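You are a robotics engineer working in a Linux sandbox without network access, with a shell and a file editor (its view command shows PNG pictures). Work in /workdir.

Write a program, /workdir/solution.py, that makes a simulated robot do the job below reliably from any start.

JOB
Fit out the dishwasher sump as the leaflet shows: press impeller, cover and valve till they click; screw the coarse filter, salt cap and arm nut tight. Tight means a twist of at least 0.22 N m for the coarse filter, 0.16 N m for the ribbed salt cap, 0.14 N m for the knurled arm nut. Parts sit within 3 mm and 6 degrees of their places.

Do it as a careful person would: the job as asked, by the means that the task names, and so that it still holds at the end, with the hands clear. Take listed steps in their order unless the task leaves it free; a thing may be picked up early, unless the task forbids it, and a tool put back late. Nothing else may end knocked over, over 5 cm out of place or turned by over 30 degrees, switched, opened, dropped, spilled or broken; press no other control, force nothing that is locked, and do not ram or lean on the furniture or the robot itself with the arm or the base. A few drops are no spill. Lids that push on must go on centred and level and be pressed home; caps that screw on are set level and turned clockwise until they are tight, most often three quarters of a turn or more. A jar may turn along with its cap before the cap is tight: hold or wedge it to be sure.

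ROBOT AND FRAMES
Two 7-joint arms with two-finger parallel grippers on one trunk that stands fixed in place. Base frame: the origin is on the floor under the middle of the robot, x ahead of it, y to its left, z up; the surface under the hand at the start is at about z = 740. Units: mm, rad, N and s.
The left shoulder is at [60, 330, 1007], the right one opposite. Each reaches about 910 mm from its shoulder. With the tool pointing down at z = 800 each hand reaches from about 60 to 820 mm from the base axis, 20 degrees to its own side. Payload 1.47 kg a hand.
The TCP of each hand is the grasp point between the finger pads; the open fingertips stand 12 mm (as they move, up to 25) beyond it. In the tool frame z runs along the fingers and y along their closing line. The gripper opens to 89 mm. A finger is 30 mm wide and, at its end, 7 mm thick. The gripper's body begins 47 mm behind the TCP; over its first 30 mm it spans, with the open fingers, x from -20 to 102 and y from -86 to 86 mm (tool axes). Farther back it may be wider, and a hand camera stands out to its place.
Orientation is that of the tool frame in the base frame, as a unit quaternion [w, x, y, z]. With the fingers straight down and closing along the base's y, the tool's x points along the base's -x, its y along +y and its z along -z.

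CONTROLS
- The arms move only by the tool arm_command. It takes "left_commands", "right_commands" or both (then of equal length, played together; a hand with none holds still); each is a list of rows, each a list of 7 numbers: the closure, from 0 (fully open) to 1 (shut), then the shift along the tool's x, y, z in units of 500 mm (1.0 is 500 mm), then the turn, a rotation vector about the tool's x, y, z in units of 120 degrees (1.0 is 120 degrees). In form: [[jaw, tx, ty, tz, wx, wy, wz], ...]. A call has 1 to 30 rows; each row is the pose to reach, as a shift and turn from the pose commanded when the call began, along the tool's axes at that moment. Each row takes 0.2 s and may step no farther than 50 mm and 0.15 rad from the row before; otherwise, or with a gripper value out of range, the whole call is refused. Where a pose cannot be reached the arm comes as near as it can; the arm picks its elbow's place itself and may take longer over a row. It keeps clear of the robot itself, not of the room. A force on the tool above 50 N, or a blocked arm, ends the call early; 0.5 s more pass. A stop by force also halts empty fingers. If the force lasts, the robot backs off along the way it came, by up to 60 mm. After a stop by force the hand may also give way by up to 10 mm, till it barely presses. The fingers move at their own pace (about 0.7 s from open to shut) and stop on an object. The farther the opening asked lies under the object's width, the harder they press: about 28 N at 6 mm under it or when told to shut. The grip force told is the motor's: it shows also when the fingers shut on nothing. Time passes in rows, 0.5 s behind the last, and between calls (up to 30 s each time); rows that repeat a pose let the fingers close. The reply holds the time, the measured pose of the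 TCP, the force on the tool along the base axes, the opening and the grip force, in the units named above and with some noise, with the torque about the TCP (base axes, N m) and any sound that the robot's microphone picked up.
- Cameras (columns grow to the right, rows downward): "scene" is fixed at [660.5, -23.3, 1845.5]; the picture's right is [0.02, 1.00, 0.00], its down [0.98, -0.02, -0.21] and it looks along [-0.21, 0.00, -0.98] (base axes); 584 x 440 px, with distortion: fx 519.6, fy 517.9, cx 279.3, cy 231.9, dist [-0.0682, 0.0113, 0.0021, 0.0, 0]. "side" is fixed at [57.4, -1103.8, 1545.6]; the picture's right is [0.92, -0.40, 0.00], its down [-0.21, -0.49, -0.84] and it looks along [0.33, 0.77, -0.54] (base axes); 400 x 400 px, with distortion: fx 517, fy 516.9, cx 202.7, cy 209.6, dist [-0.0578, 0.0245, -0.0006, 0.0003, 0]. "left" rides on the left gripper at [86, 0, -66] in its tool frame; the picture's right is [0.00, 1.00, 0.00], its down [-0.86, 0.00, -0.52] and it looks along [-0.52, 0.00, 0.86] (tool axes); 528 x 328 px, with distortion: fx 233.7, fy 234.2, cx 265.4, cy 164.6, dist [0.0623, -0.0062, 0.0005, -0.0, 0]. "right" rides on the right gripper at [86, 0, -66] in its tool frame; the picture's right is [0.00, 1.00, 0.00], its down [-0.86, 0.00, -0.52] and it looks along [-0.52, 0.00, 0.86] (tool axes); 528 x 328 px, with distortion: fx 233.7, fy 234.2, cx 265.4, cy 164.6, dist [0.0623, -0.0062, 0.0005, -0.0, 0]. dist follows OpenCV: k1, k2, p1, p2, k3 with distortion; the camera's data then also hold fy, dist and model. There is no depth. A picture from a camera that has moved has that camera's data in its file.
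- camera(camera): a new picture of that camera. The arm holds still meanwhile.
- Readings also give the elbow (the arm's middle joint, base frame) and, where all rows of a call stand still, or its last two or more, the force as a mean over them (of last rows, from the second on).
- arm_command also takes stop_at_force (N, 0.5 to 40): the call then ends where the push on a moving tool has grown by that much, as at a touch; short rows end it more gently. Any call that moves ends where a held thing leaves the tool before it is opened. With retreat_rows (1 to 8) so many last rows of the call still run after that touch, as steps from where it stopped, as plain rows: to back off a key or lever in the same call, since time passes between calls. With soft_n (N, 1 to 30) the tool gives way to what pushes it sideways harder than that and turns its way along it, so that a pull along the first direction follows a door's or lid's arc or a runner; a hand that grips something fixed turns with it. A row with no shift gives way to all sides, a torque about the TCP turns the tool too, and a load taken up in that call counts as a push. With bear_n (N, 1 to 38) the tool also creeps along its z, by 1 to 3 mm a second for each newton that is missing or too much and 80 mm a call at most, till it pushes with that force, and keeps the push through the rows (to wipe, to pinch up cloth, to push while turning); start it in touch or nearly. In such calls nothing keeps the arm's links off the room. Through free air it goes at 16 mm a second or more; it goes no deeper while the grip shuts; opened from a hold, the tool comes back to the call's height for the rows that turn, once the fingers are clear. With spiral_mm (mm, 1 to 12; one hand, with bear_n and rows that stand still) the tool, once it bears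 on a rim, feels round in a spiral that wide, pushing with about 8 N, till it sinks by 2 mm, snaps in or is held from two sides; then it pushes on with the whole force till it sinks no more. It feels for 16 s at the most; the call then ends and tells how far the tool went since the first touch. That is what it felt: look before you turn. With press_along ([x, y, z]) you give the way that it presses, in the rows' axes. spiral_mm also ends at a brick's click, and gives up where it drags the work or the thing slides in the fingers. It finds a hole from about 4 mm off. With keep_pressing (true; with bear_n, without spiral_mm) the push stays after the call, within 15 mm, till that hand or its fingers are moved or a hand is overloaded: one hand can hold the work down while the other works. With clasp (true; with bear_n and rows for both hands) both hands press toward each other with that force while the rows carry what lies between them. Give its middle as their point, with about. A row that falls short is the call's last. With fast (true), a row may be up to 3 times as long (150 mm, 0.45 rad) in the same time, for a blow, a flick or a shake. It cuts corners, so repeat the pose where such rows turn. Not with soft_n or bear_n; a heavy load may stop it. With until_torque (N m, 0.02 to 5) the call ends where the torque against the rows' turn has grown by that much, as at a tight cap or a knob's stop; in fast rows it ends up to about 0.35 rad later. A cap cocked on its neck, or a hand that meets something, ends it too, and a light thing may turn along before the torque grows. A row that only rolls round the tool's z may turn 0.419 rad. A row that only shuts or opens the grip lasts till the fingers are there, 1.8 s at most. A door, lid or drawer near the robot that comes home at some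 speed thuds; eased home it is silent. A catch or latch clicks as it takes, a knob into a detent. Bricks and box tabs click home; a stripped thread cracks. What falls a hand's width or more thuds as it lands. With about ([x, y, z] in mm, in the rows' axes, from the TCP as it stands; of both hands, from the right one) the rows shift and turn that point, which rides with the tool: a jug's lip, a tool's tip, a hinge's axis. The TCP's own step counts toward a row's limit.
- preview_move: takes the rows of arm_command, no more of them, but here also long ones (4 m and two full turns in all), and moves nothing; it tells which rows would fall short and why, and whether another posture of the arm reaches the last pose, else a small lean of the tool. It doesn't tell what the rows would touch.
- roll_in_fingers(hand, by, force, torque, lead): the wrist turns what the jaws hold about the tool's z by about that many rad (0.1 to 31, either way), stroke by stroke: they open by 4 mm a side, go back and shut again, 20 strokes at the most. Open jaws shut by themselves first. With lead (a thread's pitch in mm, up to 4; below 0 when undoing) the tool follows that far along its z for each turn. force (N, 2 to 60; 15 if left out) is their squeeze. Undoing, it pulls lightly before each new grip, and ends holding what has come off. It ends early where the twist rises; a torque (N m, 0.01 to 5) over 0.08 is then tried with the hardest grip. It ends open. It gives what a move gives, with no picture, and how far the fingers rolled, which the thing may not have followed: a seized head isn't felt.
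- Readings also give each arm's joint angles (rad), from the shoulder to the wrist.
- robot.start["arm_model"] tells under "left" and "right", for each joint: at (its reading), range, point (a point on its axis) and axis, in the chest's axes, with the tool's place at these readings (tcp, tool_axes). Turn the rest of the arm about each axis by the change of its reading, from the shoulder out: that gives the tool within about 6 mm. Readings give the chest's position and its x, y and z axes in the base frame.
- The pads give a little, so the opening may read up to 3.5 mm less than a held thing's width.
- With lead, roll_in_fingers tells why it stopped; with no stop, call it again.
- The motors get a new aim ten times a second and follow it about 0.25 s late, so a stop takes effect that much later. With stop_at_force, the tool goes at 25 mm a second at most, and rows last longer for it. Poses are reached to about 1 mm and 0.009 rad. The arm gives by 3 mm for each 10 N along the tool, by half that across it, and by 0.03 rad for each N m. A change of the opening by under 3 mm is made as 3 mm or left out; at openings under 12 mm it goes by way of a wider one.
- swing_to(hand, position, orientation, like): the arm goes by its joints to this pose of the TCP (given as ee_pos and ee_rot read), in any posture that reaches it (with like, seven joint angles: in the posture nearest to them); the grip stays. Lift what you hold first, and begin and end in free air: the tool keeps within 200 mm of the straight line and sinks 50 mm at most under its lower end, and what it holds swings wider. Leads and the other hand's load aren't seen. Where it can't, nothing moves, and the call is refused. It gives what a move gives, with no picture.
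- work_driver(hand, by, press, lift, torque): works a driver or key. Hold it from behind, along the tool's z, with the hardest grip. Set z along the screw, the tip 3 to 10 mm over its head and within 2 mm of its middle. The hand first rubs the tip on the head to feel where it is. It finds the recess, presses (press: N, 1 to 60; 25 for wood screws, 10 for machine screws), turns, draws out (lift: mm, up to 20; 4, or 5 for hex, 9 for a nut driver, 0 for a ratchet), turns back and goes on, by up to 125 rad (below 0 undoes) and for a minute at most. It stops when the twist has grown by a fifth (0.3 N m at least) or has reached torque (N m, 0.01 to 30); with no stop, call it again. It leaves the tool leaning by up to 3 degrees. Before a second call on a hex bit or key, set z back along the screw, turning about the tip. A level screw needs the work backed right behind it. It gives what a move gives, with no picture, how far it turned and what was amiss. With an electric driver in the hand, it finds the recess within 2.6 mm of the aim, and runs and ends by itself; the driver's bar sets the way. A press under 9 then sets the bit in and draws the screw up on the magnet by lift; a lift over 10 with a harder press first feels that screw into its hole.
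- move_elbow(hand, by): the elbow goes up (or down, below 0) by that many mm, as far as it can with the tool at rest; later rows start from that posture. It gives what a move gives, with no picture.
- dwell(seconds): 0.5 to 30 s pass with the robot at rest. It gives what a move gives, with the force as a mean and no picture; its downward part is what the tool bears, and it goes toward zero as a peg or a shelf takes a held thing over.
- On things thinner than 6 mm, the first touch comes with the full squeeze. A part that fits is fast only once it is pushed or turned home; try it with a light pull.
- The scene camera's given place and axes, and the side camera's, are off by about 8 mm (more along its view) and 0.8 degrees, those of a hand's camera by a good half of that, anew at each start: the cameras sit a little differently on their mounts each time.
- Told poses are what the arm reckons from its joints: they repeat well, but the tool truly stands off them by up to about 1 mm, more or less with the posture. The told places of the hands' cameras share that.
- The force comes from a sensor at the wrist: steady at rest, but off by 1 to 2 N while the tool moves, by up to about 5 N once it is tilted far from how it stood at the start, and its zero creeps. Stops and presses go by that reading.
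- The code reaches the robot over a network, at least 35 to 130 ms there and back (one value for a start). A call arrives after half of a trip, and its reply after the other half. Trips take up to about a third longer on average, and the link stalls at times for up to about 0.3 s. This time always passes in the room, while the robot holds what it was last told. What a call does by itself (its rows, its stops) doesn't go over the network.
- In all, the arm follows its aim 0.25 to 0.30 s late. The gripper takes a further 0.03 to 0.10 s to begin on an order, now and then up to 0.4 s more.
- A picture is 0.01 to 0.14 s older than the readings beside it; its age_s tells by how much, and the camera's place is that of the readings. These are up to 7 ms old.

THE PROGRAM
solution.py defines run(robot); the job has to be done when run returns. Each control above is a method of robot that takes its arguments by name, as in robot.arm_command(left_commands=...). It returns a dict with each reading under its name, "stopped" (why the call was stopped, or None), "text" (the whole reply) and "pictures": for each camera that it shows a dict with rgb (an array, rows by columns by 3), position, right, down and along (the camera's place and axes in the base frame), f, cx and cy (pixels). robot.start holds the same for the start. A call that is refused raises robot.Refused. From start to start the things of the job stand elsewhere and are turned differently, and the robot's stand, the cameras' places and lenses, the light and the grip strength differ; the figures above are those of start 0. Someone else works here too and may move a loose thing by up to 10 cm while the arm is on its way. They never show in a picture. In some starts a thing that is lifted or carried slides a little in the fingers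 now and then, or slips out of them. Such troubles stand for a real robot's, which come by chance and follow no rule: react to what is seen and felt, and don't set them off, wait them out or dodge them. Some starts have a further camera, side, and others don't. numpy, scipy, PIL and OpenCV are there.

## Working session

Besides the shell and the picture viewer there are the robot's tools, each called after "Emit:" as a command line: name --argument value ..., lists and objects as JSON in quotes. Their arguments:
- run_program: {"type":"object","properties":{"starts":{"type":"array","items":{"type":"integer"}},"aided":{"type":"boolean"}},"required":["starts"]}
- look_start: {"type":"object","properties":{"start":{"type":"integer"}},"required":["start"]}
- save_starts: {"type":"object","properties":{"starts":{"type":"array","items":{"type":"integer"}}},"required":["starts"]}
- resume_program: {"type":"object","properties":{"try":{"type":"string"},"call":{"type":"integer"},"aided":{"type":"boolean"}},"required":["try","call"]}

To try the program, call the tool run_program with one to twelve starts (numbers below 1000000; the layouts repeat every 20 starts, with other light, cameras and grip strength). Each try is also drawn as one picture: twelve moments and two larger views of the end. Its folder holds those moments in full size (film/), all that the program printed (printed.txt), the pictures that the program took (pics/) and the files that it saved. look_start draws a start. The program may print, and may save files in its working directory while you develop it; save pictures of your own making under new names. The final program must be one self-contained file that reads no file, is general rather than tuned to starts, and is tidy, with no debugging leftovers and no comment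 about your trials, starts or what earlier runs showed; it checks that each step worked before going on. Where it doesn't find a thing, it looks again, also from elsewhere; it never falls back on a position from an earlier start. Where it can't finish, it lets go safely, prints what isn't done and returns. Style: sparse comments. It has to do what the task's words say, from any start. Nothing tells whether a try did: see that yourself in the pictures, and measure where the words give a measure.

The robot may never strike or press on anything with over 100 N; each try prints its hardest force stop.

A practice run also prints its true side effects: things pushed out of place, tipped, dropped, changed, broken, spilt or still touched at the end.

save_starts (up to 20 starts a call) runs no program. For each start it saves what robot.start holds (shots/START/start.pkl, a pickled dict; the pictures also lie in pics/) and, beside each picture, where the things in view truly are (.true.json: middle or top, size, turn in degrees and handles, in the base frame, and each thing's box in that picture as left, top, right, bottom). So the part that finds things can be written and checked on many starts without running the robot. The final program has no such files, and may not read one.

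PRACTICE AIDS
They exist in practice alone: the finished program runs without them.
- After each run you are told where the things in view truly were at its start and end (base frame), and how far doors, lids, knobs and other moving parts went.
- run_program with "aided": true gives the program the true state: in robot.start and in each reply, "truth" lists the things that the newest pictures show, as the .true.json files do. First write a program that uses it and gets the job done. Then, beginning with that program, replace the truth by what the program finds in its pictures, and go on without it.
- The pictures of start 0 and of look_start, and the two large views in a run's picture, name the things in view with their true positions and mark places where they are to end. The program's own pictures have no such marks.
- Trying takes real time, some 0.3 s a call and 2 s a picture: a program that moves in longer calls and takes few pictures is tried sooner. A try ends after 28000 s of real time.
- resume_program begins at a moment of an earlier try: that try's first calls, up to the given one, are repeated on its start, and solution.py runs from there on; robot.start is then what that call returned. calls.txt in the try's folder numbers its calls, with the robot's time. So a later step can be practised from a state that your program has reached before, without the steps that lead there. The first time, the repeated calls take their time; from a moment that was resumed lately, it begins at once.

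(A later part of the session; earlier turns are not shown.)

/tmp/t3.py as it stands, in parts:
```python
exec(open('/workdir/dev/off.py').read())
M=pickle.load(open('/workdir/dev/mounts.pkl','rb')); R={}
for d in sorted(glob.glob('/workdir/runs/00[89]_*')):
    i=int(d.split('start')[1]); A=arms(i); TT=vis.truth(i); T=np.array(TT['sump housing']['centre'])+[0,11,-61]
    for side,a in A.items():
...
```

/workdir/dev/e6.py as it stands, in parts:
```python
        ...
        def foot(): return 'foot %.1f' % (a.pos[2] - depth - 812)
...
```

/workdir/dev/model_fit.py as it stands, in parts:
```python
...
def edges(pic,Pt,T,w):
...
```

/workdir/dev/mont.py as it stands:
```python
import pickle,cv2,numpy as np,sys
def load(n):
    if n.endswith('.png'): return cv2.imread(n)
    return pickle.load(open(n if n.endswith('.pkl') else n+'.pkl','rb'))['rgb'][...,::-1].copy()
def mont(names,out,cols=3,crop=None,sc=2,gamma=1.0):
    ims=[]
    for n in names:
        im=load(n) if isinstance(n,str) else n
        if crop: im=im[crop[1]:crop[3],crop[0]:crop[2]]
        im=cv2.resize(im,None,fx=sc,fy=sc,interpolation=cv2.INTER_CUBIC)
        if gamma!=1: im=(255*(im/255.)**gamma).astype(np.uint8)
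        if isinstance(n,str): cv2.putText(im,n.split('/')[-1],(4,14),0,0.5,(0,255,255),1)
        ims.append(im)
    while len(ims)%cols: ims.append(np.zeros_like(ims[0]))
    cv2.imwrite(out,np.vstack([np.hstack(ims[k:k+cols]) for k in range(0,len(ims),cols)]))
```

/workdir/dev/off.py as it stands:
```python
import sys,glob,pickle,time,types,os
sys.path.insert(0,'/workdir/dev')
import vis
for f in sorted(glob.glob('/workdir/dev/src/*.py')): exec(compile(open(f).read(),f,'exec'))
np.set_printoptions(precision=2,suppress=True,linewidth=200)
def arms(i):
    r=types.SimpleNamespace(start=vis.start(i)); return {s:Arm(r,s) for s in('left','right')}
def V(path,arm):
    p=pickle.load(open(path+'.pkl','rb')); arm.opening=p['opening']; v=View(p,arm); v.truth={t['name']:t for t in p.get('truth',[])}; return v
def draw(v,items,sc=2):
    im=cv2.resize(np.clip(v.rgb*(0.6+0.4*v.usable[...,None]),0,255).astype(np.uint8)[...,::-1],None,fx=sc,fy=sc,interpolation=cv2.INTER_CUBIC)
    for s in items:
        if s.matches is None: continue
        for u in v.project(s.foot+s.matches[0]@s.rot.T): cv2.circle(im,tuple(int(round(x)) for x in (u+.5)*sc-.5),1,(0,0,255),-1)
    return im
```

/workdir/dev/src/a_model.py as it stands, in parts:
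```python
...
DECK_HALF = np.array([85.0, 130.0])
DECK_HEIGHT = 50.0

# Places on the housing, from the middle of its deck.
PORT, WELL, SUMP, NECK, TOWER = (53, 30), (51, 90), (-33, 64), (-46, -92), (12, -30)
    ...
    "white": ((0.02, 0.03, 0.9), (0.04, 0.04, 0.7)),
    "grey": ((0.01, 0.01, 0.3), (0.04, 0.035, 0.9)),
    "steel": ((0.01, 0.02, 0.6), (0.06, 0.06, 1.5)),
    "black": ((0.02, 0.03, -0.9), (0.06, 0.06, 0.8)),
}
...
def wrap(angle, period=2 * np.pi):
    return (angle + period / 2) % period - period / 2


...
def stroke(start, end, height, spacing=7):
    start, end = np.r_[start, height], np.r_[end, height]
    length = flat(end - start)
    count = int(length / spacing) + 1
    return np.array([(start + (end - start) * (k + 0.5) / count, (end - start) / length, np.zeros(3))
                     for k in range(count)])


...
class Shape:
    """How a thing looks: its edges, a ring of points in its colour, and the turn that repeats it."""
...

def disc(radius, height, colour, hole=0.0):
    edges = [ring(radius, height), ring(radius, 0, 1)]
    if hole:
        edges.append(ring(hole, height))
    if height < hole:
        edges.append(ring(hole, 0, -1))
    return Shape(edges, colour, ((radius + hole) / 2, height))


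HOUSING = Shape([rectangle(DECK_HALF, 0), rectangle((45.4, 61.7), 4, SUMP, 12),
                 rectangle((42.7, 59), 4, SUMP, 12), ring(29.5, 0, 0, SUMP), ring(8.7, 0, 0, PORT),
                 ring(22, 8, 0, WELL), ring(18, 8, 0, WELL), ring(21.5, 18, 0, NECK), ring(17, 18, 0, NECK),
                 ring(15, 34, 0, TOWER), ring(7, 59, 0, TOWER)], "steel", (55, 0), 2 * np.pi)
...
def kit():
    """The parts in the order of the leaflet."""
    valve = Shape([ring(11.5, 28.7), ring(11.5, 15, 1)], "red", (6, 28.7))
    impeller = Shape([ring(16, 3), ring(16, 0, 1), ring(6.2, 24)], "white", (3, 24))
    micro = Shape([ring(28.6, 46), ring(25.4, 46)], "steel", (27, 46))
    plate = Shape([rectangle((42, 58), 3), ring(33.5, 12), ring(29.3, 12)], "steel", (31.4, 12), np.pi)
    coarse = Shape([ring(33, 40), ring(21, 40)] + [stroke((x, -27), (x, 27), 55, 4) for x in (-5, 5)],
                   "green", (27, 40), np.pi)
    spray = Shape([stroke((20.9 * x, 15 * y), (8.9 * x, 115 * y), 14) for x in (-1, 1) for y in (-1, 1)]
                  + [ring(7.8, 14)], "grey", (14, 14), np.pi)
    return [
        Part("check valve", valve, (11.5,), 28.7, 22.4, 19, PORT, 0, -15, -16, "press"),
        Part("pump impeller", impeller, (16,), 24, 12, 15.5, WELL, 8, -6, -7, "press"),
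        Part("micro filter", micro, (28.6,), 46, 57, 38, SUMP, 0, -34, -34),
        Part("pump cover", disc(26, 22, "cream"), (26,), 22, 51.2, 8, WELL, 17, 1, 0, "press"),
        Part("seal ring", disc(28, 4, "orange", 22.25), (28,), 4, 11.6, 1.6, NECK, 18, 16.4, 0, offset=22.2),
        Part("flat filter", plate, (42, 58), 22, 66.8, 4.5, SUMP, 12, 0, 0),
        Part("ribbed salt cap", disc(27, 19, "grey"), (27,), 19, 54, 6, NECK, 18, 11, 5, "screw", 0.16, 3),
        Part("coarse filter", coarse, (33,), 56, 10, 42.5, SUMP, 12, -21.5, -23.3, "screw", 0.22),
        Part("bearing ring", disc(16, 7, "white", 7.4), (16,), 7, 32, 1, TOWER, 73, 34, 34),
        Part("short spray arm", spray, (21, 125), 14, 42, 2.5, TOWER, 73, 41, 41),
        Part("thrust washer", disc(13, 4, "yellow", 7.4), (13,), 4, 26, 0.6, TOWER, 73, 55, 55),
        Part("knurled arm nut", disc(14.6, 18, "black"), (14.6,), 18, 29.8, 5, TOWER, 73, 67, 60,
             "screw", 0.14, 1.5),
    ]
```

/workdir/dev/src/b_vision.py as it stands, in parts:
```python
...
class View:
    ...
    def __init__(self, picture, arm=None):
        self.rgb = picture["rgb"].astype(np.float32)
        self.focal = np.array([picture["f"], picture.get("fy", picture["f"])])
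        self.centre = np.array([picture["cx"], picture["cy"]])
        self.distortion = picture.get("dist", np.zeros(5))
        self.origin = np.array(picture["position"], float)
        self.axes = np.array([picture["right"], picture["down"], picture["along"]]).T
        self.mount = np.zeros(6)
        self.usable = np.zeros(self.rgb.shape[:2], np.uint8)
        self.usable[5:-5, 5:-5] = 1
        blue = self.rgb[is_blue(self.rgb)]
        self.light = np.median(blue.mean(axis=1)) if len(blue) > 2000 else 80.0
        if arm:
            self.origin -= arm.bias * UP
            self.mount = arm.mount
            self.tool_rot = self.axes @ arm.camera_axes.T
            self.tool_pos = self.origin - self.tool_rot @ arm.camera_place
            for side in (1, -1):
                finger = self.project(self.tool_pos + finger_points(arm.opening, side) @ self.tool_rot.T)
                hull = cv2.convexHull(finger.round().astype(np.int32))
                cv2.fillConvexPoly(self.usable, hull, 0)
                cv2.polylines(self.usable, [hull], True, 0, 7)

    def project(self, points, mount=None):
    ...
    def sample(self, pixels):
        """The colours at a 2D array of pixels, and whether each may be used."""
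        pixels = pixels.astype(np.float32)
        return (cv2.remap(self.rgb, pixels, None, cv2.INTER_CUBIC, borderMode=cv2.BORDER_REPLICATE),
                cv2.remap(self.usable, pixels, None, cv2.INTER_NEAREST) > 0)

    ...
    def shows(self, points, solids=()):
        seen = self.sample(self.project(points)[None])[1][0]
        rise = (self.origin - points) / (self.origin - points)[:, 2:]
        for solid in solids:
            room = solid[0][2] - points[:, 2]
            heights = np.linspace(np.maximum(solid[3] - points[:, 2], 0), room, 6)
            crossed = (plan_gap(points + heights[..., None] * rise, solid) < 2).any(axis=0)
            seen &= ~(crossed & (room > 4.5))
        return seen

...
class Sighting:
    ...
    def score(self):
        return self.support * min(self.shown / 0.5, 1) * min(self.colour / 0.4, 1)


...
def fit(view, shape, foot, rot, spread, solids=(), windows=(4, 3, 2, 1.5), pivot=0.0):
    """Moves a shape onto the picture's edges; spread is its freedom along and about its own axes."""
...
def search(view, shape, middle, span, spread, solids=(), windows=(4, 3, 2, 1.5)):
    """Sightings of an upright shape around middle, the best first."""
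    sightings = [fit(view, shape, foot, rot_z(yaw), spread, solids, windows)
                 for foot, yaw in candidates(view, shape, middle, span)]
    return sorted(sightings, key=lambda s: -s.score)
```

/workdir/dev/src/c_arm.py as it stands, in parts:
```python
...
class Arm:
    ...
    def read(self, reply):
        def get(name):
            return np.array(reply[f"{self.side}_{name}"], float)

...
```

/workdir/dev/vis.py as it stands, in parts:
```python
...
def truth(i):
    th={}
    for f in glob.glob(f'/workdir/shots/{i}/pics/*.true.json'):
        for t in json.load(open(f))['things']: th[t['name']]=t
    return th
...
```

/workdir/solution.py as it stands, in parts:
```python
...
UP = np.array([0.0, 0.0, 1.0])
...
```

View /tmp/a04.png

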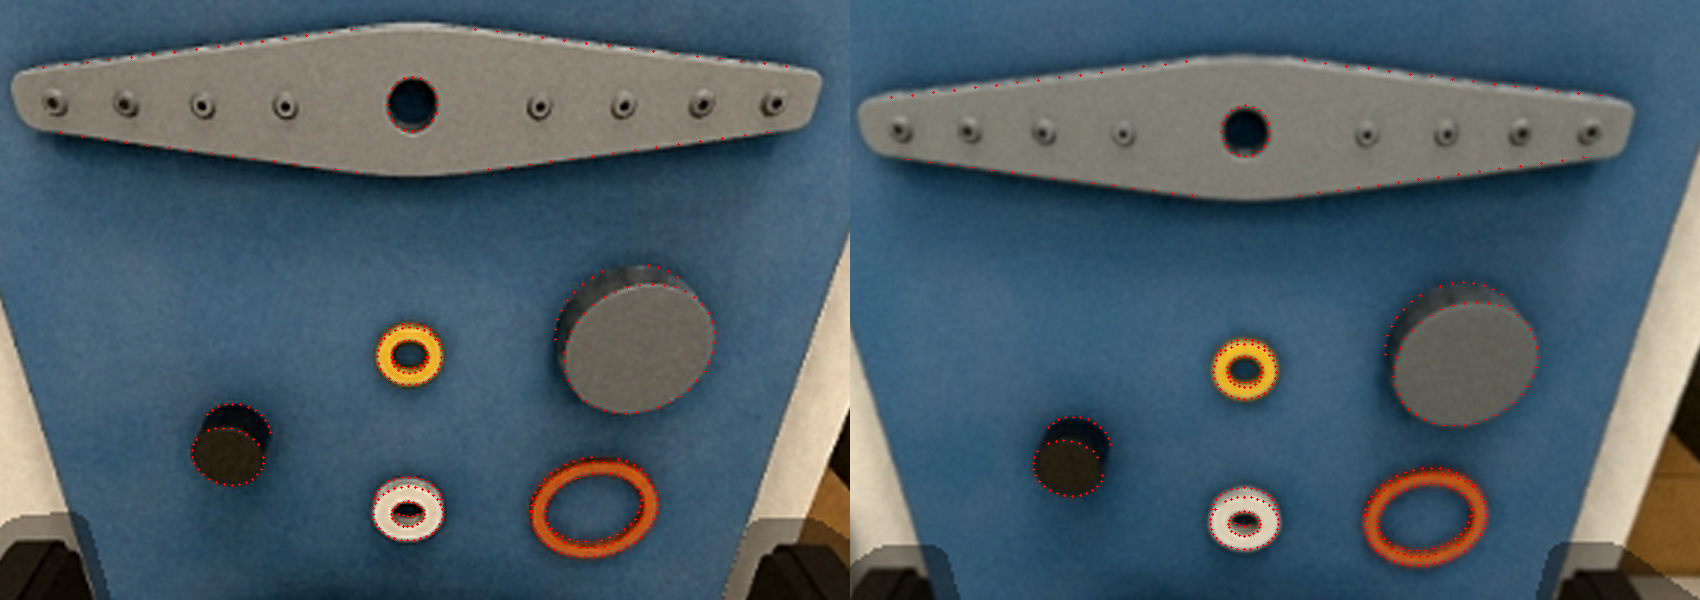

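```bash
cd /workdir/dev; python3 - <<'EOF'
s=open('src/a_model.py').read()
s=s.replace('"black": ((0.02, 0.03, -0.9), (0.06, 0.06, 0.8))','"black": ((0.03, 0.05, -0.9), (0.07, 0.08, 0.9))').replace('"grey": ((0.01, 0.01, 0.3), (0.04, 0.035, 0.9))','"grey": ((0.01, 0.02, 0.2), (0.04, 0.04, 0.6))').replace('115 * y), 14)','115 * y), 13.3)')
open('src/a_model.py','w').write(s)
s=open('src/b_vision.py').read()
s=s.replace('min(self.colour / 0.4, 1)','min(self.colour / 0.7, 1) ** 0.3')
open('src/b_vision.py','w').write(s)
EOF
python3 /tmp/t3.py
cat > /tmp/t5.py <<'EOF'
exec(open('/workdir/dev/off.py').read())
M=pickle.load(open('/workdir/dev/mounts.pkl','rb')); R={}
for d in sorted(glob.glob('/workdir/runs/00[89]_*')):
    i=int(d.split('start')[1]); A=arms(i); TT=vis.truth(i); T=np.array(TT['sump housing']['centre'])+[0,11,-61]
    for p in kit():
        side='left' if TT[p.name]['centre'][1]>T[1] else 'right'; a=A[side]; a.mount[:]=M[i,side]
        v=V(f"{d}/{p.name.replace(' ','_')}_look",a); c=np.r_[v.truth[p.name]['centre'][:2],762+8*(p.name=='flat filter')]
        s=search(v,p.shape,c+[3.3,-5.5,0],(25,25),(3,3,0,0,0,.1*bool(p.shape.period)))[0]
        f=fit(v,p.shape,s.foot,s.rot,(5,5,8,.2,.2,.1*bool(p.shape.period)),windows=(3,2,2,1.5))
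        g=fit(v,p.shape,s.foot,s.rot,(5,5,8,0,0,.1*bool(p.shape.period)),windows=(3,2,2,1.5))
        e=v.tool_rot.T@(s.foot-c)
        R.setdefault(p.name,[]).append([s.score,e[0],e[1],g.foot[2]-c[2],f.foot[2]-c[2],np.degrees(f.tilt),np.degrees(wrap(s.yaw-np.radians(v.truth[p.name]['yaw']+90),np.pi))*bool(p.shape.period)])
print('score ex ey | z | z tilt | yaw')
for n,r in R.items(): r=np.array(r); print('%-16s'%n,'%.2f'%r[:,0].min(),r.mean(0),r.std(0)[1:])
EOF
python3 /tmp/t5.py
```

```text
check valve      0.07s [0.76 0.76 0.81] err 1.8 [(0.38, 'check valve'), (0.31, 'check valve')]
pump impeller    0.10s [0.75 0.77 0.83] err 2.3 [(0.46, 'flat filter'), (0.43, 'bearing ring')]
micro filter     0.08s [1. 1. 1.] err 2.6 [(0.77, 'flat filter'), (0.75, 'flat filter')]
pump cover       0.08s [0.82 0.85 0.93] err 2.1 [(0.54, 'ribbed salt cap'), (0.52, 'pump cover')]
seal ring        0.09s [0.72 0.74 0.77] err 2.0 [(0.32, 'seal ring'), (0.31, 'seal ring')]
flat filter      0.10s [0.83 0.84 0.89] err 2.8 [(0.7, 'micro filter'), (0.62, 'micro filter')]
ribbed salt cap  0.08s [0.89 0.91 0.93] err 2.3 [(0.68, 'pump cover'), (0.56, 'pump cover')]
coarse filter    0.17s [0.63 0.64 0.69] err 2.1 [(0.29, 'micro filter'), (0.24, 'bearing ring')]
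bearing ring     0.08s [0.8  0.84 0.88] err 2.0 [(0.58, 'bearing ring'), (0.55, 'bearing ring')]
short spray arm  0.07s [0.64 0.64 0.7 ] err 1.8 [(0.5, 'short spray arm'), (0.48, 'short spray arm')]
thrust washer    0.07s [0.78 0.79 0.82] err 1.3 [(0.48, 'bearing ring'), (0.42, 'flat filter')]
knurled arm nut  0.07s [0.84 0.85 0.9 ] err 1.8 [(0.51, 'bearing ring'), (0.5, 'pump impeller')]
score ex ey | z | z tilt | yaw
check valve      0.61 [ 0.73  0.35 -0.11 -2.2  -2.21  1.01  0.  ] [0.68 0.74 0.88 0.89 0.67 0.  ]
pump impeller    0.59 [ 0.65  0.55 -0.07  0.31  0.32  0.48  0.  ] [0.7  0.67 0.7  0.71 0.23 0.  ]
micro filter     0.90 [0.98 0.01 0.05 0.31 0.34 0.23 0.  ] [0.53 0.7  0.24 0.2  0.13 0.  ]
pump cover       0.67 [ 0.91 -0.15  0.05 -1.47 -1.26  0.74  0.  ] [0.56 0.7  0.4  0.41 0.15 0.  ]
seal ring        0.81 [ 0.86 -0.04 -0.16  0.65  0.34  0.48  0.  ] [0.48 0.51 0.28 0.28 0.13 0.  ]
flat filter      0.83 [ 0.89  0.3   0.01  0.21  0.16  0.23 -0.09] [0.67 0.73 0.22 0.26 0.11 0.28]
ribbed salt cap  0.83 [ 0.89  0.36 -0.11  0.35 -0.01  0.6   0.  ] [0.54 0.69 0.23 0.2  0.15 0.  ]
coarse filter    0.62 [ 0.76  0.1  -0.09 -0.63 -1.3   1.12 -0.04] [0.53 0.75 0.45 0.55 0.48 0.54]
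bearing ring     0.86 [ 0.92  0.2  -0.19 -0.03 -1.22  2.18  0.  ] [0.63 0.51 0.16 0.34 0.31 0.  ]
short spray arm  0.81 [ 0.88  0.13  0.39  1.92  1.95  0.29 -0.12] [0.75 0.57 0.28 0.27 0.2  0.34]
thrust washer    0.73 [ 0.82 -0.47  0.2   0.34  0.02  0.9   0.  ] [0.67 0.6  0.46 0.44 0.51 0.  ]
knurled arm nut  0.73 [ 0.85 -0.08  0.28  0.23  0.69  1.58  0.  ] [0.68 0.66 0.52 0.68 1.04 0.  ]
```

```bash
cd /workdir/dev; cat > /tmp/t6.py <<'EOF'
exec(open('/workdir/dev/off.py').read())
from scipy.optimize import least_squares
M=pickle.load(open('/workdir/dev/mounts.pkl','rb'))
D={'check valve':(lambda q:[ring(q[0],28.7),ring(q[1],q[2],1)],[11.5,11.5,15]),
'pump impeller':(lambda q:[ring(q[0],q[1]),ring(q[0],0,1),ring(q[2],q[3])],[16,3,6.2,24]),
'pump cover':(lambda q:[ring(q[0],q[1]),ring(q[2],0,1)],[26,22,26]),
'ribbed salt cap':(lambda q:[ring(q[0],q[1]),ring(q[2],0,1)],[27,19,27]),
'knurled arm nut':(lambda q:[ring(q[0],q[1]),ring(q[2],0,1)],[14.6,18,14.6]),
'seal ring':(lambda q:[ring(q[0],q[1]),ring(q[0],0,1),ring(q[2],q[1]),ring(q[2],0,-1)],[28,4,22.25]),
'thrust washer':(lambda q:[ring(q[0],q[1]),ring(q[0],0,1),ring(q[2],q[1]),ring(q[2],0,-1)],[13,4,7.4]),
'bearing ring':(lambda q:[ring(q[0],q[1]),ring(q[0],0,1),ring(q[2],q[1]),ring(q[2],0,-1)],[16,7,7.4]),
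'coarse filter':(lambda q:[ring(q[0],40),ring(q[1],q[2])]+[stroke((x*q[3],-27),(x*q[3],27),q[4],4) for x in(-1,1)],[33,21,40,5,55]),
'short spray arm':(lambda q:[stroke((q[0]*x,15*y),(q[1]*x,115*y),q[2]) for x in(-1,1) for y in(-1,1)]+[ring(q[3],14)],[20.9,8.9,13.3,7.8])}
_ring=ring
def ring(r,h,wall=0,middle=(0,0)):
    a=np.linspace(0,2*np.pi,40,endpoint=False); o=np.c_[np.cos(a),np.sin(a),0*a]
    return np.stack([np.r_[middle,h]+r*o,np.cross(UP,o),wall*o],1)
for p in kit():
    if p.name not in D: continue
    mk,q=D[p.name]; q=np.array(q,float); q0=q.copy(); VS=[]
    for d in sorted(glob.glob('/workdir/runs/00[89]_*')):
        i=int(d.split('start')[1]); A=arms(i); TT=vis.truth(i)
        side='left' if TT[p.name]['centre'][1]>TT['sump housing']['centre'][1] else 'right'; a=A[side]; a.mount[:]=M[i,side]
        v=V(f"{d}/{p.name.replace(' ','_')}_look",a); c=np.r_[v.truth[p.name]['centre'][:2],762]
        VS.append((v,search(v,p.shape,c,(8,8),(3,3,0,0,0,.1*bool(p.shape.period)))[0]))
    for it in range(3):
        sh=Shape(mk(q),p.shape.colour,(5,5)); VS=[(v,fit(v,sh,s.foot,s.rot,(3,3,0,0,0,.1*bool(p.shape.period)),windows=(2.5,2))) for v,s in VS]
        idx=[np.array([np.abs(sh.edges[:,0]-m).sum(1).argmin() for m in s.matches[0]]) for v,s in VS]
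        def res(x):
            P=np.vstack(mk(x[:len(q)]))[:,0]; o=x[len(q):].reshape(-1,2)
            return np.concatenate([((v.project(s.foot+np.r_[k,0]+P[j]@s.rot.T)-s.matches[1])*s.matches[2]).sum(1) for (v,s),j,k in zip(VS,idx,o)]+[(x[:len(q)]-q0)*.5])
        q=least_squares(res,np.r_[q,np.zeros(2*len(VS))],loss='cauchy',f_scale=.4,max_nfev=8).x[:len(q)]
    print(p.name,q0,q,'%.2f'%np.mean([s.support for v,s in VS]))
EOF
python3 /tmp/t6.py
```

```text
check valve [11.5 11.5 15. ] [11.37 11.38 16.07] 0.78
pump impeller [16.   3.   6.2 24. ] [16.43  0.04  6.12 21.43] 0.77
pump cover [26. 22. 26.] [25.78 21.43 26.1 ] 0.99
seal ring [28.    4.   22.25] [28.25  3.23 22.49] 0.87
ribbed salt cap [27. 19. 27.] [27.27 18.27 27.2 ] 0.90
coarse filter [33. 21. 40.  5. 55.] [32.68 21.14 40.08  5.25 54.67] 0.78
bearing ring [16.   7.   7.4] [16.2   5.96  7.45] 0.94
short spray arm [20.9  8.9 13.3  7.8] [21.24  9.24 13.27  7.74] 1.00
thrust washer [13.   4.   7.4] [13.04  3.58  7.57] 0.84
knurled arm nut [14.6 18.  14.6] [14.53 17.97 14.88] 0.90
```

```bash
cd /workdir/dev; python3 - <<'EOF'
s=open('src/a_model.py').read()
s=s.replace('''def disc(radius, height, colour, hole=0.0):
    edges = [ring(radius, height), ring(radius, 0, 1)]
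    if hole:
        edges.append(ring(hole, height))
''','''def disc(radius, height, colour, hole=0.0):
    edges = [ring(radius, height - CHAMFER), ring(radius, 0, 1)]
    if hole:
        edges.append(ring(hole, height - CHAMFER))
''').replace('DECK_HEIGHT = 50.0\n','DECK_HEIGHT = 50.0\nCHAMFER = 0.6\n')
s=s.replace('ring(11.5, 28.7), ring(11.5, 15, 1)','ring(11.35, 28.3), ring(11.35, 15.7, 1)').replace('disc(26, 22,','disc(25.9, 22,').replace('disc(28, 4, "orange", 22.25)','disc(28.2, 4, "orange", 22.5)').replace('disc(27, 19','disc(27.2, 19').replace('disc(16, 7,','disc(16.15, 7,').replace('"yellow", 7.4','"yellow", 7.5').replace('disc(14.6, 18','disc(14.7, 18').replace('(20.9 * x, 15 * y), (8.9 * x','(21.2 * x, 15 * y), (9.2 * x').replace('ring(33, 40), ring(21, 40)','ring(32.7, 40), ring(21.1, 40)').replace('for x in (-5, 5)','for x in (-5.2, 5.2)')
open('src/a_model.py','w').write(s)
EOF
cat > /tmp/t7.py <<'EOF'
exec(open('/workdir/dev/off.py').read())
from mont import mont
M=pickle.load(open('/workdir/dev/mounts.pkl','rb')); L=[]
for i in (11,13,18):
  d=f'/workdir/runs/009_start{i}'; a=arms(i)['left']; a.mount[:]=M[i,'left']
  for k,shot in ((1,'look'),(1,'hover'),(0,'hover')):
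    p=kit()[k]; v=V(f"{d}/{p.name.replace(' ','_')}_{shot}",a)
    c=np.r_[v.truth[p.name]['centre'][:2],762] if shot=='look' else v.tool_pos-p.depth*UP
    s=fit(v,p.shape,c,np.eye(3),(3,3,0,0,0,0)); u=(v.project(c+14*UP)*6).astype(int)
    L.append(draw(v,[s],6)[u[1]-160:u[1]+160,u[0]-200:u[0]+200])
mont(L[:6],'/tmp/a05.png',3,sc=1)
EOF
python3 /tmp/t7.py
```

```text
(no output)
```

View /tmp/a05.png

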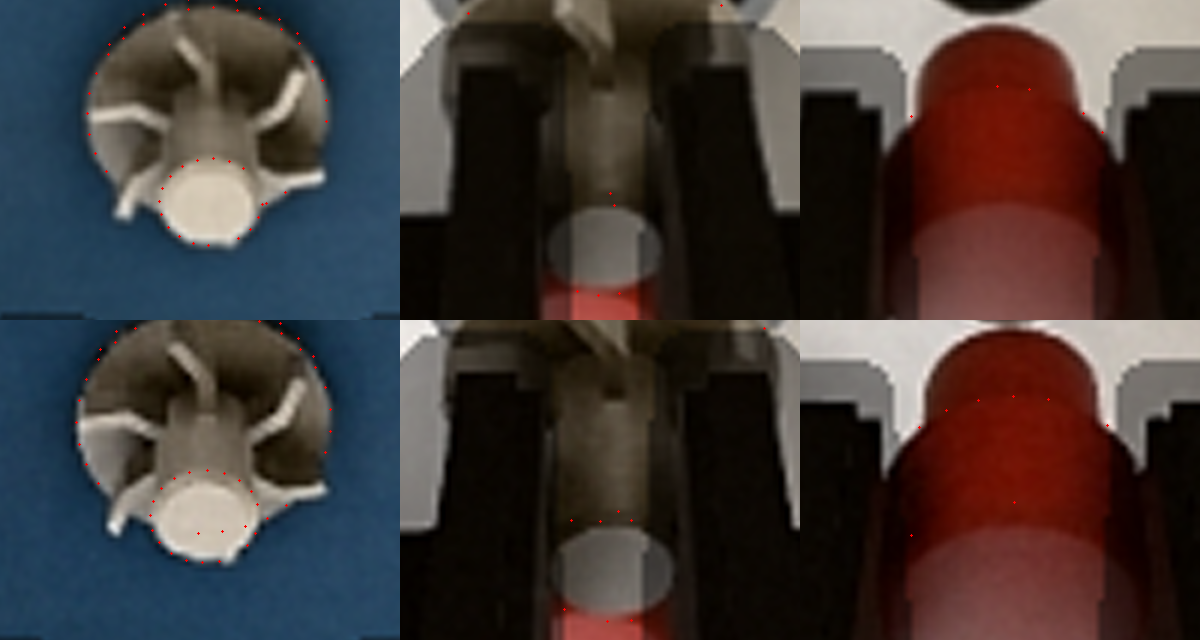

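```bash
cd /workdir/dev; python3 - <<'EOF'
s=open('src/a_model.py').read()
s=s.replace('[ring(16, 3), ring(16, 0, 1), ring(6.2, 24)]','[ring(16.1, 0.8), ring(6.1, 23.6)]').replace('ring(11.35, 15.7, 1)]','ring(11.35, 15.7, 1), ring(8, 0, 1)]')
open('src/a_model.py','w').write(s)
s=open('src/b_vision.py').read()
s=s.replace('''        self.usable = np.zeros(self.rgb.shape[:2], np.uint8)
        self.usable[5:-5, 5:-5] = 1
''','''        self.frame = np.pad(np.ones(np.array(self.rgb.shape[:2]) - 10, np.uint8), 5)
        self.usable = self.frame.copy()
''').replace('''            self.mount = arm.mount
''','''            self.mount, self.opening = arm.mount, arm.opening
''').replace('''        seen = self.sample(self.project(points)[None])[1][0]
''','''        pixels = self.project(points)[None].astype(np.float32)
        framed, free = (cv2.remap(mask, pixels, None, cv2.INTER_NEAREST)[0] > 0 for mask in (self.frame, self.usable))
        seen = free | framed & (np.abs((points - self.tool_pos) @ self.tool_rot[:, 1]) < self.opening / 2 - 0.5)
''')
open('src/b_vision.py','w').write(s)
EOF
cat > /tmp/t8.py <<'EOF'
exec(open('/workdir/dev/off.py').read())
from mont import mont
M=pickle.load(open('/workdir/dev/mounts.pkl','rb')); R={}; IM=[]
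for i in (1,7,11,13,18,19):
    d=f'/workdir/runs/009_start{i}'; A=arms(i); TT=vis.truth(i); T=np.array(TT['sump housing']['centre'])+[0,11,-11]; parts=kit(); done=[]
    for p in parts:
        f=f"{d}/{p.name.replace(' ','_')}_hover"
        if not os.path.exists(f+'.pkl') or 'seal' in p.name: continue
        side='left' if TT[p.name]['centre'][1]>T[1] else 'right'; a=A[side]; a.mount[:]=M[i,side]
        v=V(f,a); c=v.tool_pos+p.depth*v.tool_rot[:,2]; rot=v.tool_rot@np.array([[0,1,0],[1,0,0],[0,0,-1.]]); k=.05*bool(p.shape.period)
        lo=fit(v,p.shape,c,rot,(1.5,3,4,.1,.03,k),windows=(6,4,3,2,1.5),pivot=p.grip)
        ti=fit(v,p.shape,c,rot,(1,1,1,0,0,k),windows=(6,4,3,2,1.5),pivot=p.grip)
        sol=[(T+np.r_[q,t],0,h,762) for q,t,h in ((WELL,8,(22,)),(NECK,18,(22,)),(TOWER,34,(18,)),(TOWER,59,(7,)),(TOWER,73,(4,)))]
        sol+=[(T+np.r_[q.place,q.seat+q.height],0,q.half,812+q.seat) for q in done]+[(c+p.height*UP,ti.yaw,p.half,c[2])]
        h=fit(v,HOUSING,T,np.eye(3),(3,3,.5,0.002,0.002,.02),sol,(5,3,2,1.5))
        tr=np.r_[v.truth[p.name]['centre'][:2],0]-np.r_[v.truth.get('sump housing',TT['sump housing'])['centre'][:2],0]-[0,11,0]-np.r_[p.place,0]
        me=ti.foot-h.foot-h.rot@np.r_[p.place,0]; me[2]=0
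        R.setdefault(p.name,[]).append([lo.score,*(rot.T@(lo.foot-c)),np.degrees(lo.tilt),*(rot.T@(ti.foot-c)),h.shown,h.support,*(rot.T@(me-tr))[:2]])
        if i==13 and p.name.split()[-1] in('valve','impeller','filter','arm'): IM.append(draw(v,[ti,h],1))
        done.append(p)
print('score, loose xyz tilt, tight xyz, deck shown support, rel err xy')
for n,r in R.items(): r=np.array(r); print('%-16s'%n,np.array2string(r.mean(0),precision=1),'%.2f %.2f'%(r[:,0].min(),r[:,9].min()),np.array2string(r.std(0)[[1,2,3,4,10,11]],precision=1))
mont(IM,'/tmp/a06.png',3,sc=1)
EOF
python3 /tmp/t8.py; python3 /tmp/t5.py | head -3
```

```text
score, loose xyz tilt, tight xyz, deck shown support, rel err xy
check valve      [ 0.4  0.3 -1.2 -2.2  4.6  0.2 -0.4 -0.4  0.5  0.9 -0.1 -1.1] 0.40 0.81 [0.2 1.  1.5 1.2 0.3 0.4]
pump impeller    [0.6 0.1 1.1 0.1 5.6 0.1 0.2 0.1 0.5 0.9 0.1 0. ] 0.43 0.90 [0.5 1.1 0.6 2.6 0.2 0.5]
micro filter     [ 0.6 -0.2  0.7 -0.7  1.2 -0.   0.1 -0.5  0.6  0.9 -0.2 -0.2] 0.47 0.86 [0.6 1.3 1.  1.1 0.7 0.5]
pump cover       [ 0.7  0.3 -0.   0.2  0.6  0.2  0.3  0.5  0.3  1.   0.1 -0.6] 0.59 0.88 [0.4 0.7 0.5 0.3 0.2 0.6]
flat filter      [ 0.6  0.2  0.  -0.2  0.3  0.2  0.1 -0.1  0.1  0.9 -0.1 -0.2] 0.59 0.79 [0.4 0.6 0.6 0.3 0.3 0.3]
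ribbed salt cap  [ 0.7 -0.3  0.2  0.8  1.3 -0.2 -0.4  0.2  0.2  0.9  0.4 -0.1] 0.63 0.83 [0.4 1.  0.4 0.6 0.2 0.4]
coarse filter    [ 0.4  0.2  1.8 -0.3  1.9  0.2  0.1 -0.   0.2  0.9 -0.3 -0.6] 0.29 0.83 [0.5 1.  1.2 1.  0.4 0.5]
bearing ring     [ 0.7 -0.3 -1.9 -0.6  0.4 -0.2 -1.2  0.   0.2  0.8  0.3 -0.5] 0.61 0.80 [0.5 1.1 0.5 0.5 0.3 0.6]
short spray arm  [ 0.8 -0.2 -0.5 -0.2  0.4 -0.3 -0.3 -0.3  0.1  1.  -0.  -0.1] 0.75 1.00 [0.5 0.5 0.5 0.4 0.5 0.5]
thrust washer    [ 0.6 -0.3  0.4  0.8  0.7 -0.3  0.1  0.4  0.1  1.  -0.  -0.3] 0.46 0.94 [0.5 0.6 0.4 0.6 0.3 0.6]
knurled arm nut  [ 0.6 -0.2  1.3  1.3  2.5 -0.3 -0.1  0.4  0.1  1.   0.3 -0.8] 0.57 0.95 [0.5 0.7 0.4 0.6 0.5 0.6]
score ex ey | z | z tilt | yaw
check valve      0.69 [ 0.75  0.07 -0.06 -0.11  0.38  1.7   0.  ] [0.69 0.75 0.57 0.95 0.5  0.  ]
pump impeller    0.56 [ 0.67 -0.1  -0.05 -1.27  0.72  2.26  0.  ] [0.64 0.67 1.33 0.83 0.37 0.  ]
```

View /tmp/a06.png

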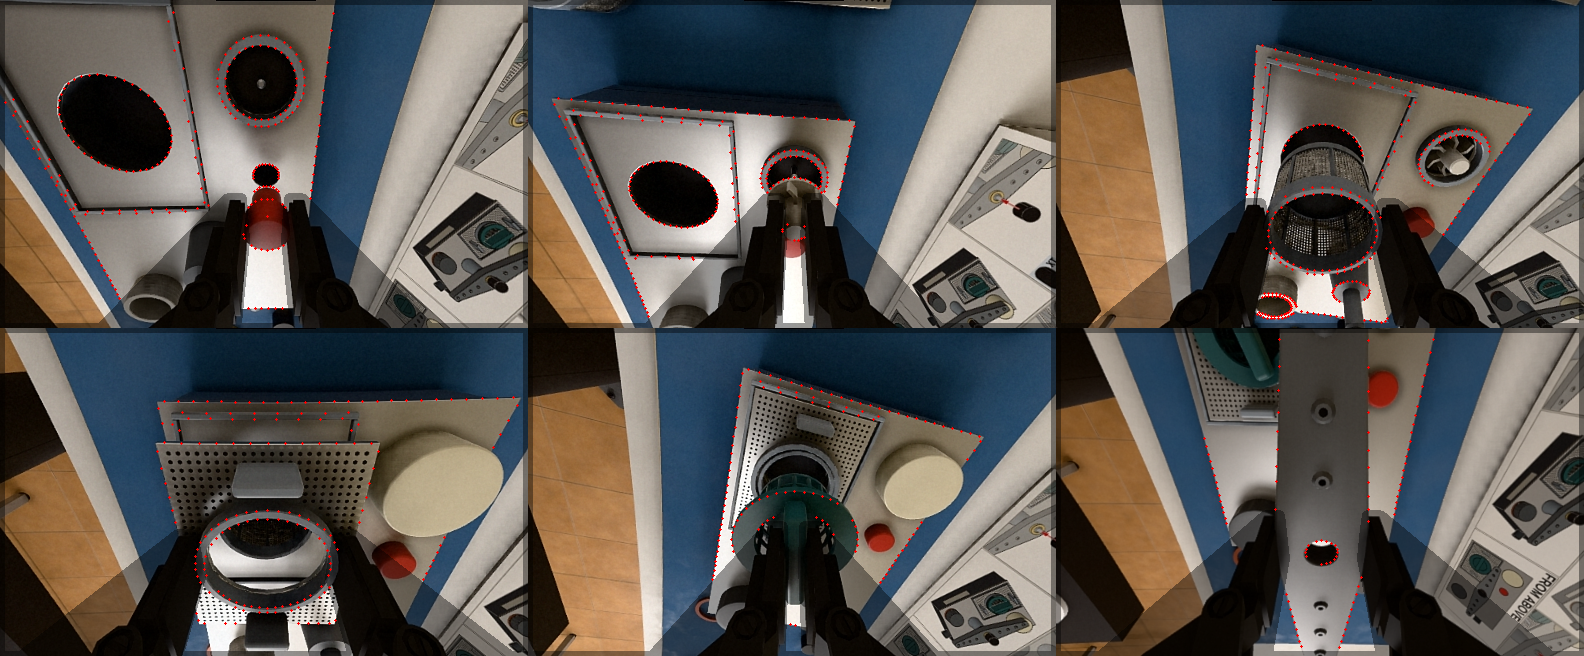

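```bash
cd /workdir/dev; cat > /tmp/t6.py <<'EOF'
exec(open('/workdir/dev/off.py').read())
from scipy.optimize import least_squares
from mont import mont
M=pickle.load(open('/workdir/dev/mounts.pkl','rb')); IM=[]
D={'check valve':(lambda q:[ring(q[0],q[4]),ring(q[1],q[2],1),ring(q[3],0,1)],[11.35,11.35,15.7,8.3,28.3]),
'pump impeller':(lambda q:[ring(q[0],q[1]),ring(q[2],q[3])],[16,1,6.1,23.6]),
'micro filter':(lambda q:[ring(q[0],q[1]),ring(q[2],q[1]),ring(q[3],0,1)],[28.6,46,25.4,28]),
'pump cover':(lambda q:[ring(q[0],q[1]),ring(q[2],0,1)],[25.9,21.4,25.9]),
'ribbed salt cap':(lambda q:[ring(q[0],q[1]),ring(q[2],0,1)],[27.2,18.4,27.2]),
'knurled arm nut':(lambda q:[ring(q[0],q[1]),ring(q[2],0,1)],[14.7,17.4,14.7]),
'thrust washer':(lambda q:[ring(q[0],q[1]),ring(q[0],0,1),ring(q[2],q[1]),ring(q[2],0,-1)],[13,3.4,7.5]),
'bearing ring':(lambda q:[ring(q[0],q[1]),ring(q[0],0,1),ring(q[2],q[1]),ring(q[2],0,-1)],[16.15,6.4,7.4]),
'coarse filter':(lambda q:[ring(q[0],q[5]),ring(q[1],q[2]),ring(q[6],0,1)]+[stroke((x*q[3],-27),(x*q[3],27),q[4],4) for x in(-1,1)],[32.7,21.1,40,5.2,55,40,24])}
parts=kit()
def ring(r,h,wall=0,middle=(0,0)):
    a=np.linspace(0,2*np.pi,40,endpoint=False); o=np.c_[np.cos(a),np.sin(a),0*a]
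    return np.stack([np.r_[middle,h]+r*o,np.cross(UP,o),wall*o],1)
for p in parts:
    if p.name not in D: continue
    mk,q=D[p.name]; q=np.array(q,float); q0=q.copy(); VS=[]
    for d in sorted(glob.glob('/workdir/runs/009_*')):
        i=int(d.split('start')[1]); A=arms(i); TT=vis.truth(i)
        side='left' if TT[p.name]['centre'][1]>TT['sump housing']['centre'][1] else 'right'; a=A[side]; a.mount[:]=M[i,side]
        v=V(f"{d}/{p.name.replace(' ','_')}_look",a); c=np.r_[v.truth[p.name]['centre'][:2],762]
        VS.append((v,search(v,p.shape,c,(8,8),(3,3,0,0,0,.1*bool(p.shape.period)))[0]))
        f=f"{d}/{p.name.replace(' ','_')}_hover"
        if os.path.exists(f+'.pkl') and i<18:
            v=V(f,a); VS.append((v,Sighting(v.tool_pos+p.depth*v.tool_rot[:,2],v.tool_rot@np.array([[0,1,0],[1,0,0],[0,0,-1.]]))))
    for w in (5,4,3,2):
        sh=Shape(mk(q),p.shape.colour,(5,5)); VS=[(v,fit(v,sh,s.foot,s.rot,(1,1,0,0,0,.1*bool(p.shape.period)),windows=(w,w))) for v,s in VS]
        idx=[np.array([np.abs(sh.edges[:,0]-m).sum(1).argmin() for m in s.matches[0]]) for v,s in VS]
        def res(x):
            P=np.vstack(mk(x[:len(q)]))[:,0]; o=x[len(q):].reshape(-1,2)
            return np.concatenate([((v.project(s.foot+np.r_[k,0]+P[j]@s.rot.T)-s.matches[1])*s.matches[2]).sum(1) for (v,s),j,k in zip(VS,idx,o)]+[(x[:len(q)]-q0)*.5])
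        q=least_squares(res,np.r_[q,np.zeros(2*len(VS))],loss='cauchy',f_scale=w/5,max_nfev=8).x[:len(q)]
    H=[(v,s) for v,s in VS if s.foot[2]>780]
    print(p.name,q0,q,'%.2f %.2f'%(np.mean([s.support for v,s in VS if s.foot[2]<780]),np.mean([s.support for v,s in H])),np.mean([v.tool_rot.T@(s.foot-v.tool_pos) for v,s in H],0)[:2])
    v,s=H[-1]; v.usable[:]=1; v.rgb=255*(v.rgb/255)**.6; IM.append(draw(v,[s],3)[430:900,600:1000])
mont([IM[k] for k in (0,1,5,8)],'/tmp/a07.png',4,sc=1)
EOF
python3 /tmp/t6.py
```

```text
check valve [11.35 11.35 15.7   8.3  28.3 ] [10.33 11.76 13.94  8.61 27.72] 0.80 0.79 [-1.64  0.09]
pump impeller [16.   1.   6.1 23.6] [15.18 11.    4.97 32.04] 0.41 0.22 [ 1.09 -0.35]
micro filter [28.6 46.  25.4 28. ] [28.81 44.47 26.01 29.23] 0.95 0.75 [-0.52 -0.11]
pump cover [25.9 21.4 25.9] [25.57 22.05 25.83] 0.97 0.69 [0.27 0.25]
ribbed salt cap [27.2 18.4 27.2] [27.   19.17 26.87] 0.90 0.58 [-0.61 -0.53]
coarse filter [32.7 21.1 40.   5.2 55.  40.  24. ] [32.83 21.35 39.18  5.24 53.61 39.25 23.34] 0.78 0.59 [-0.48  0.22]
bearing ring [16.15  6.4   7.4 ] [16.14  6.1   7.52] 0.94 0.65 [-1.31 -0.3 ]
thrust washer [13.   3.4  7.5] [12.84  4.26  7.71] 0.86 0.89 [ 0.33 -0.31]
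knurled arm nut [14.7 17.4 14.7] [14.43 17.69 15.37] 0.84 0.86 [-0.68 -0.37]
```

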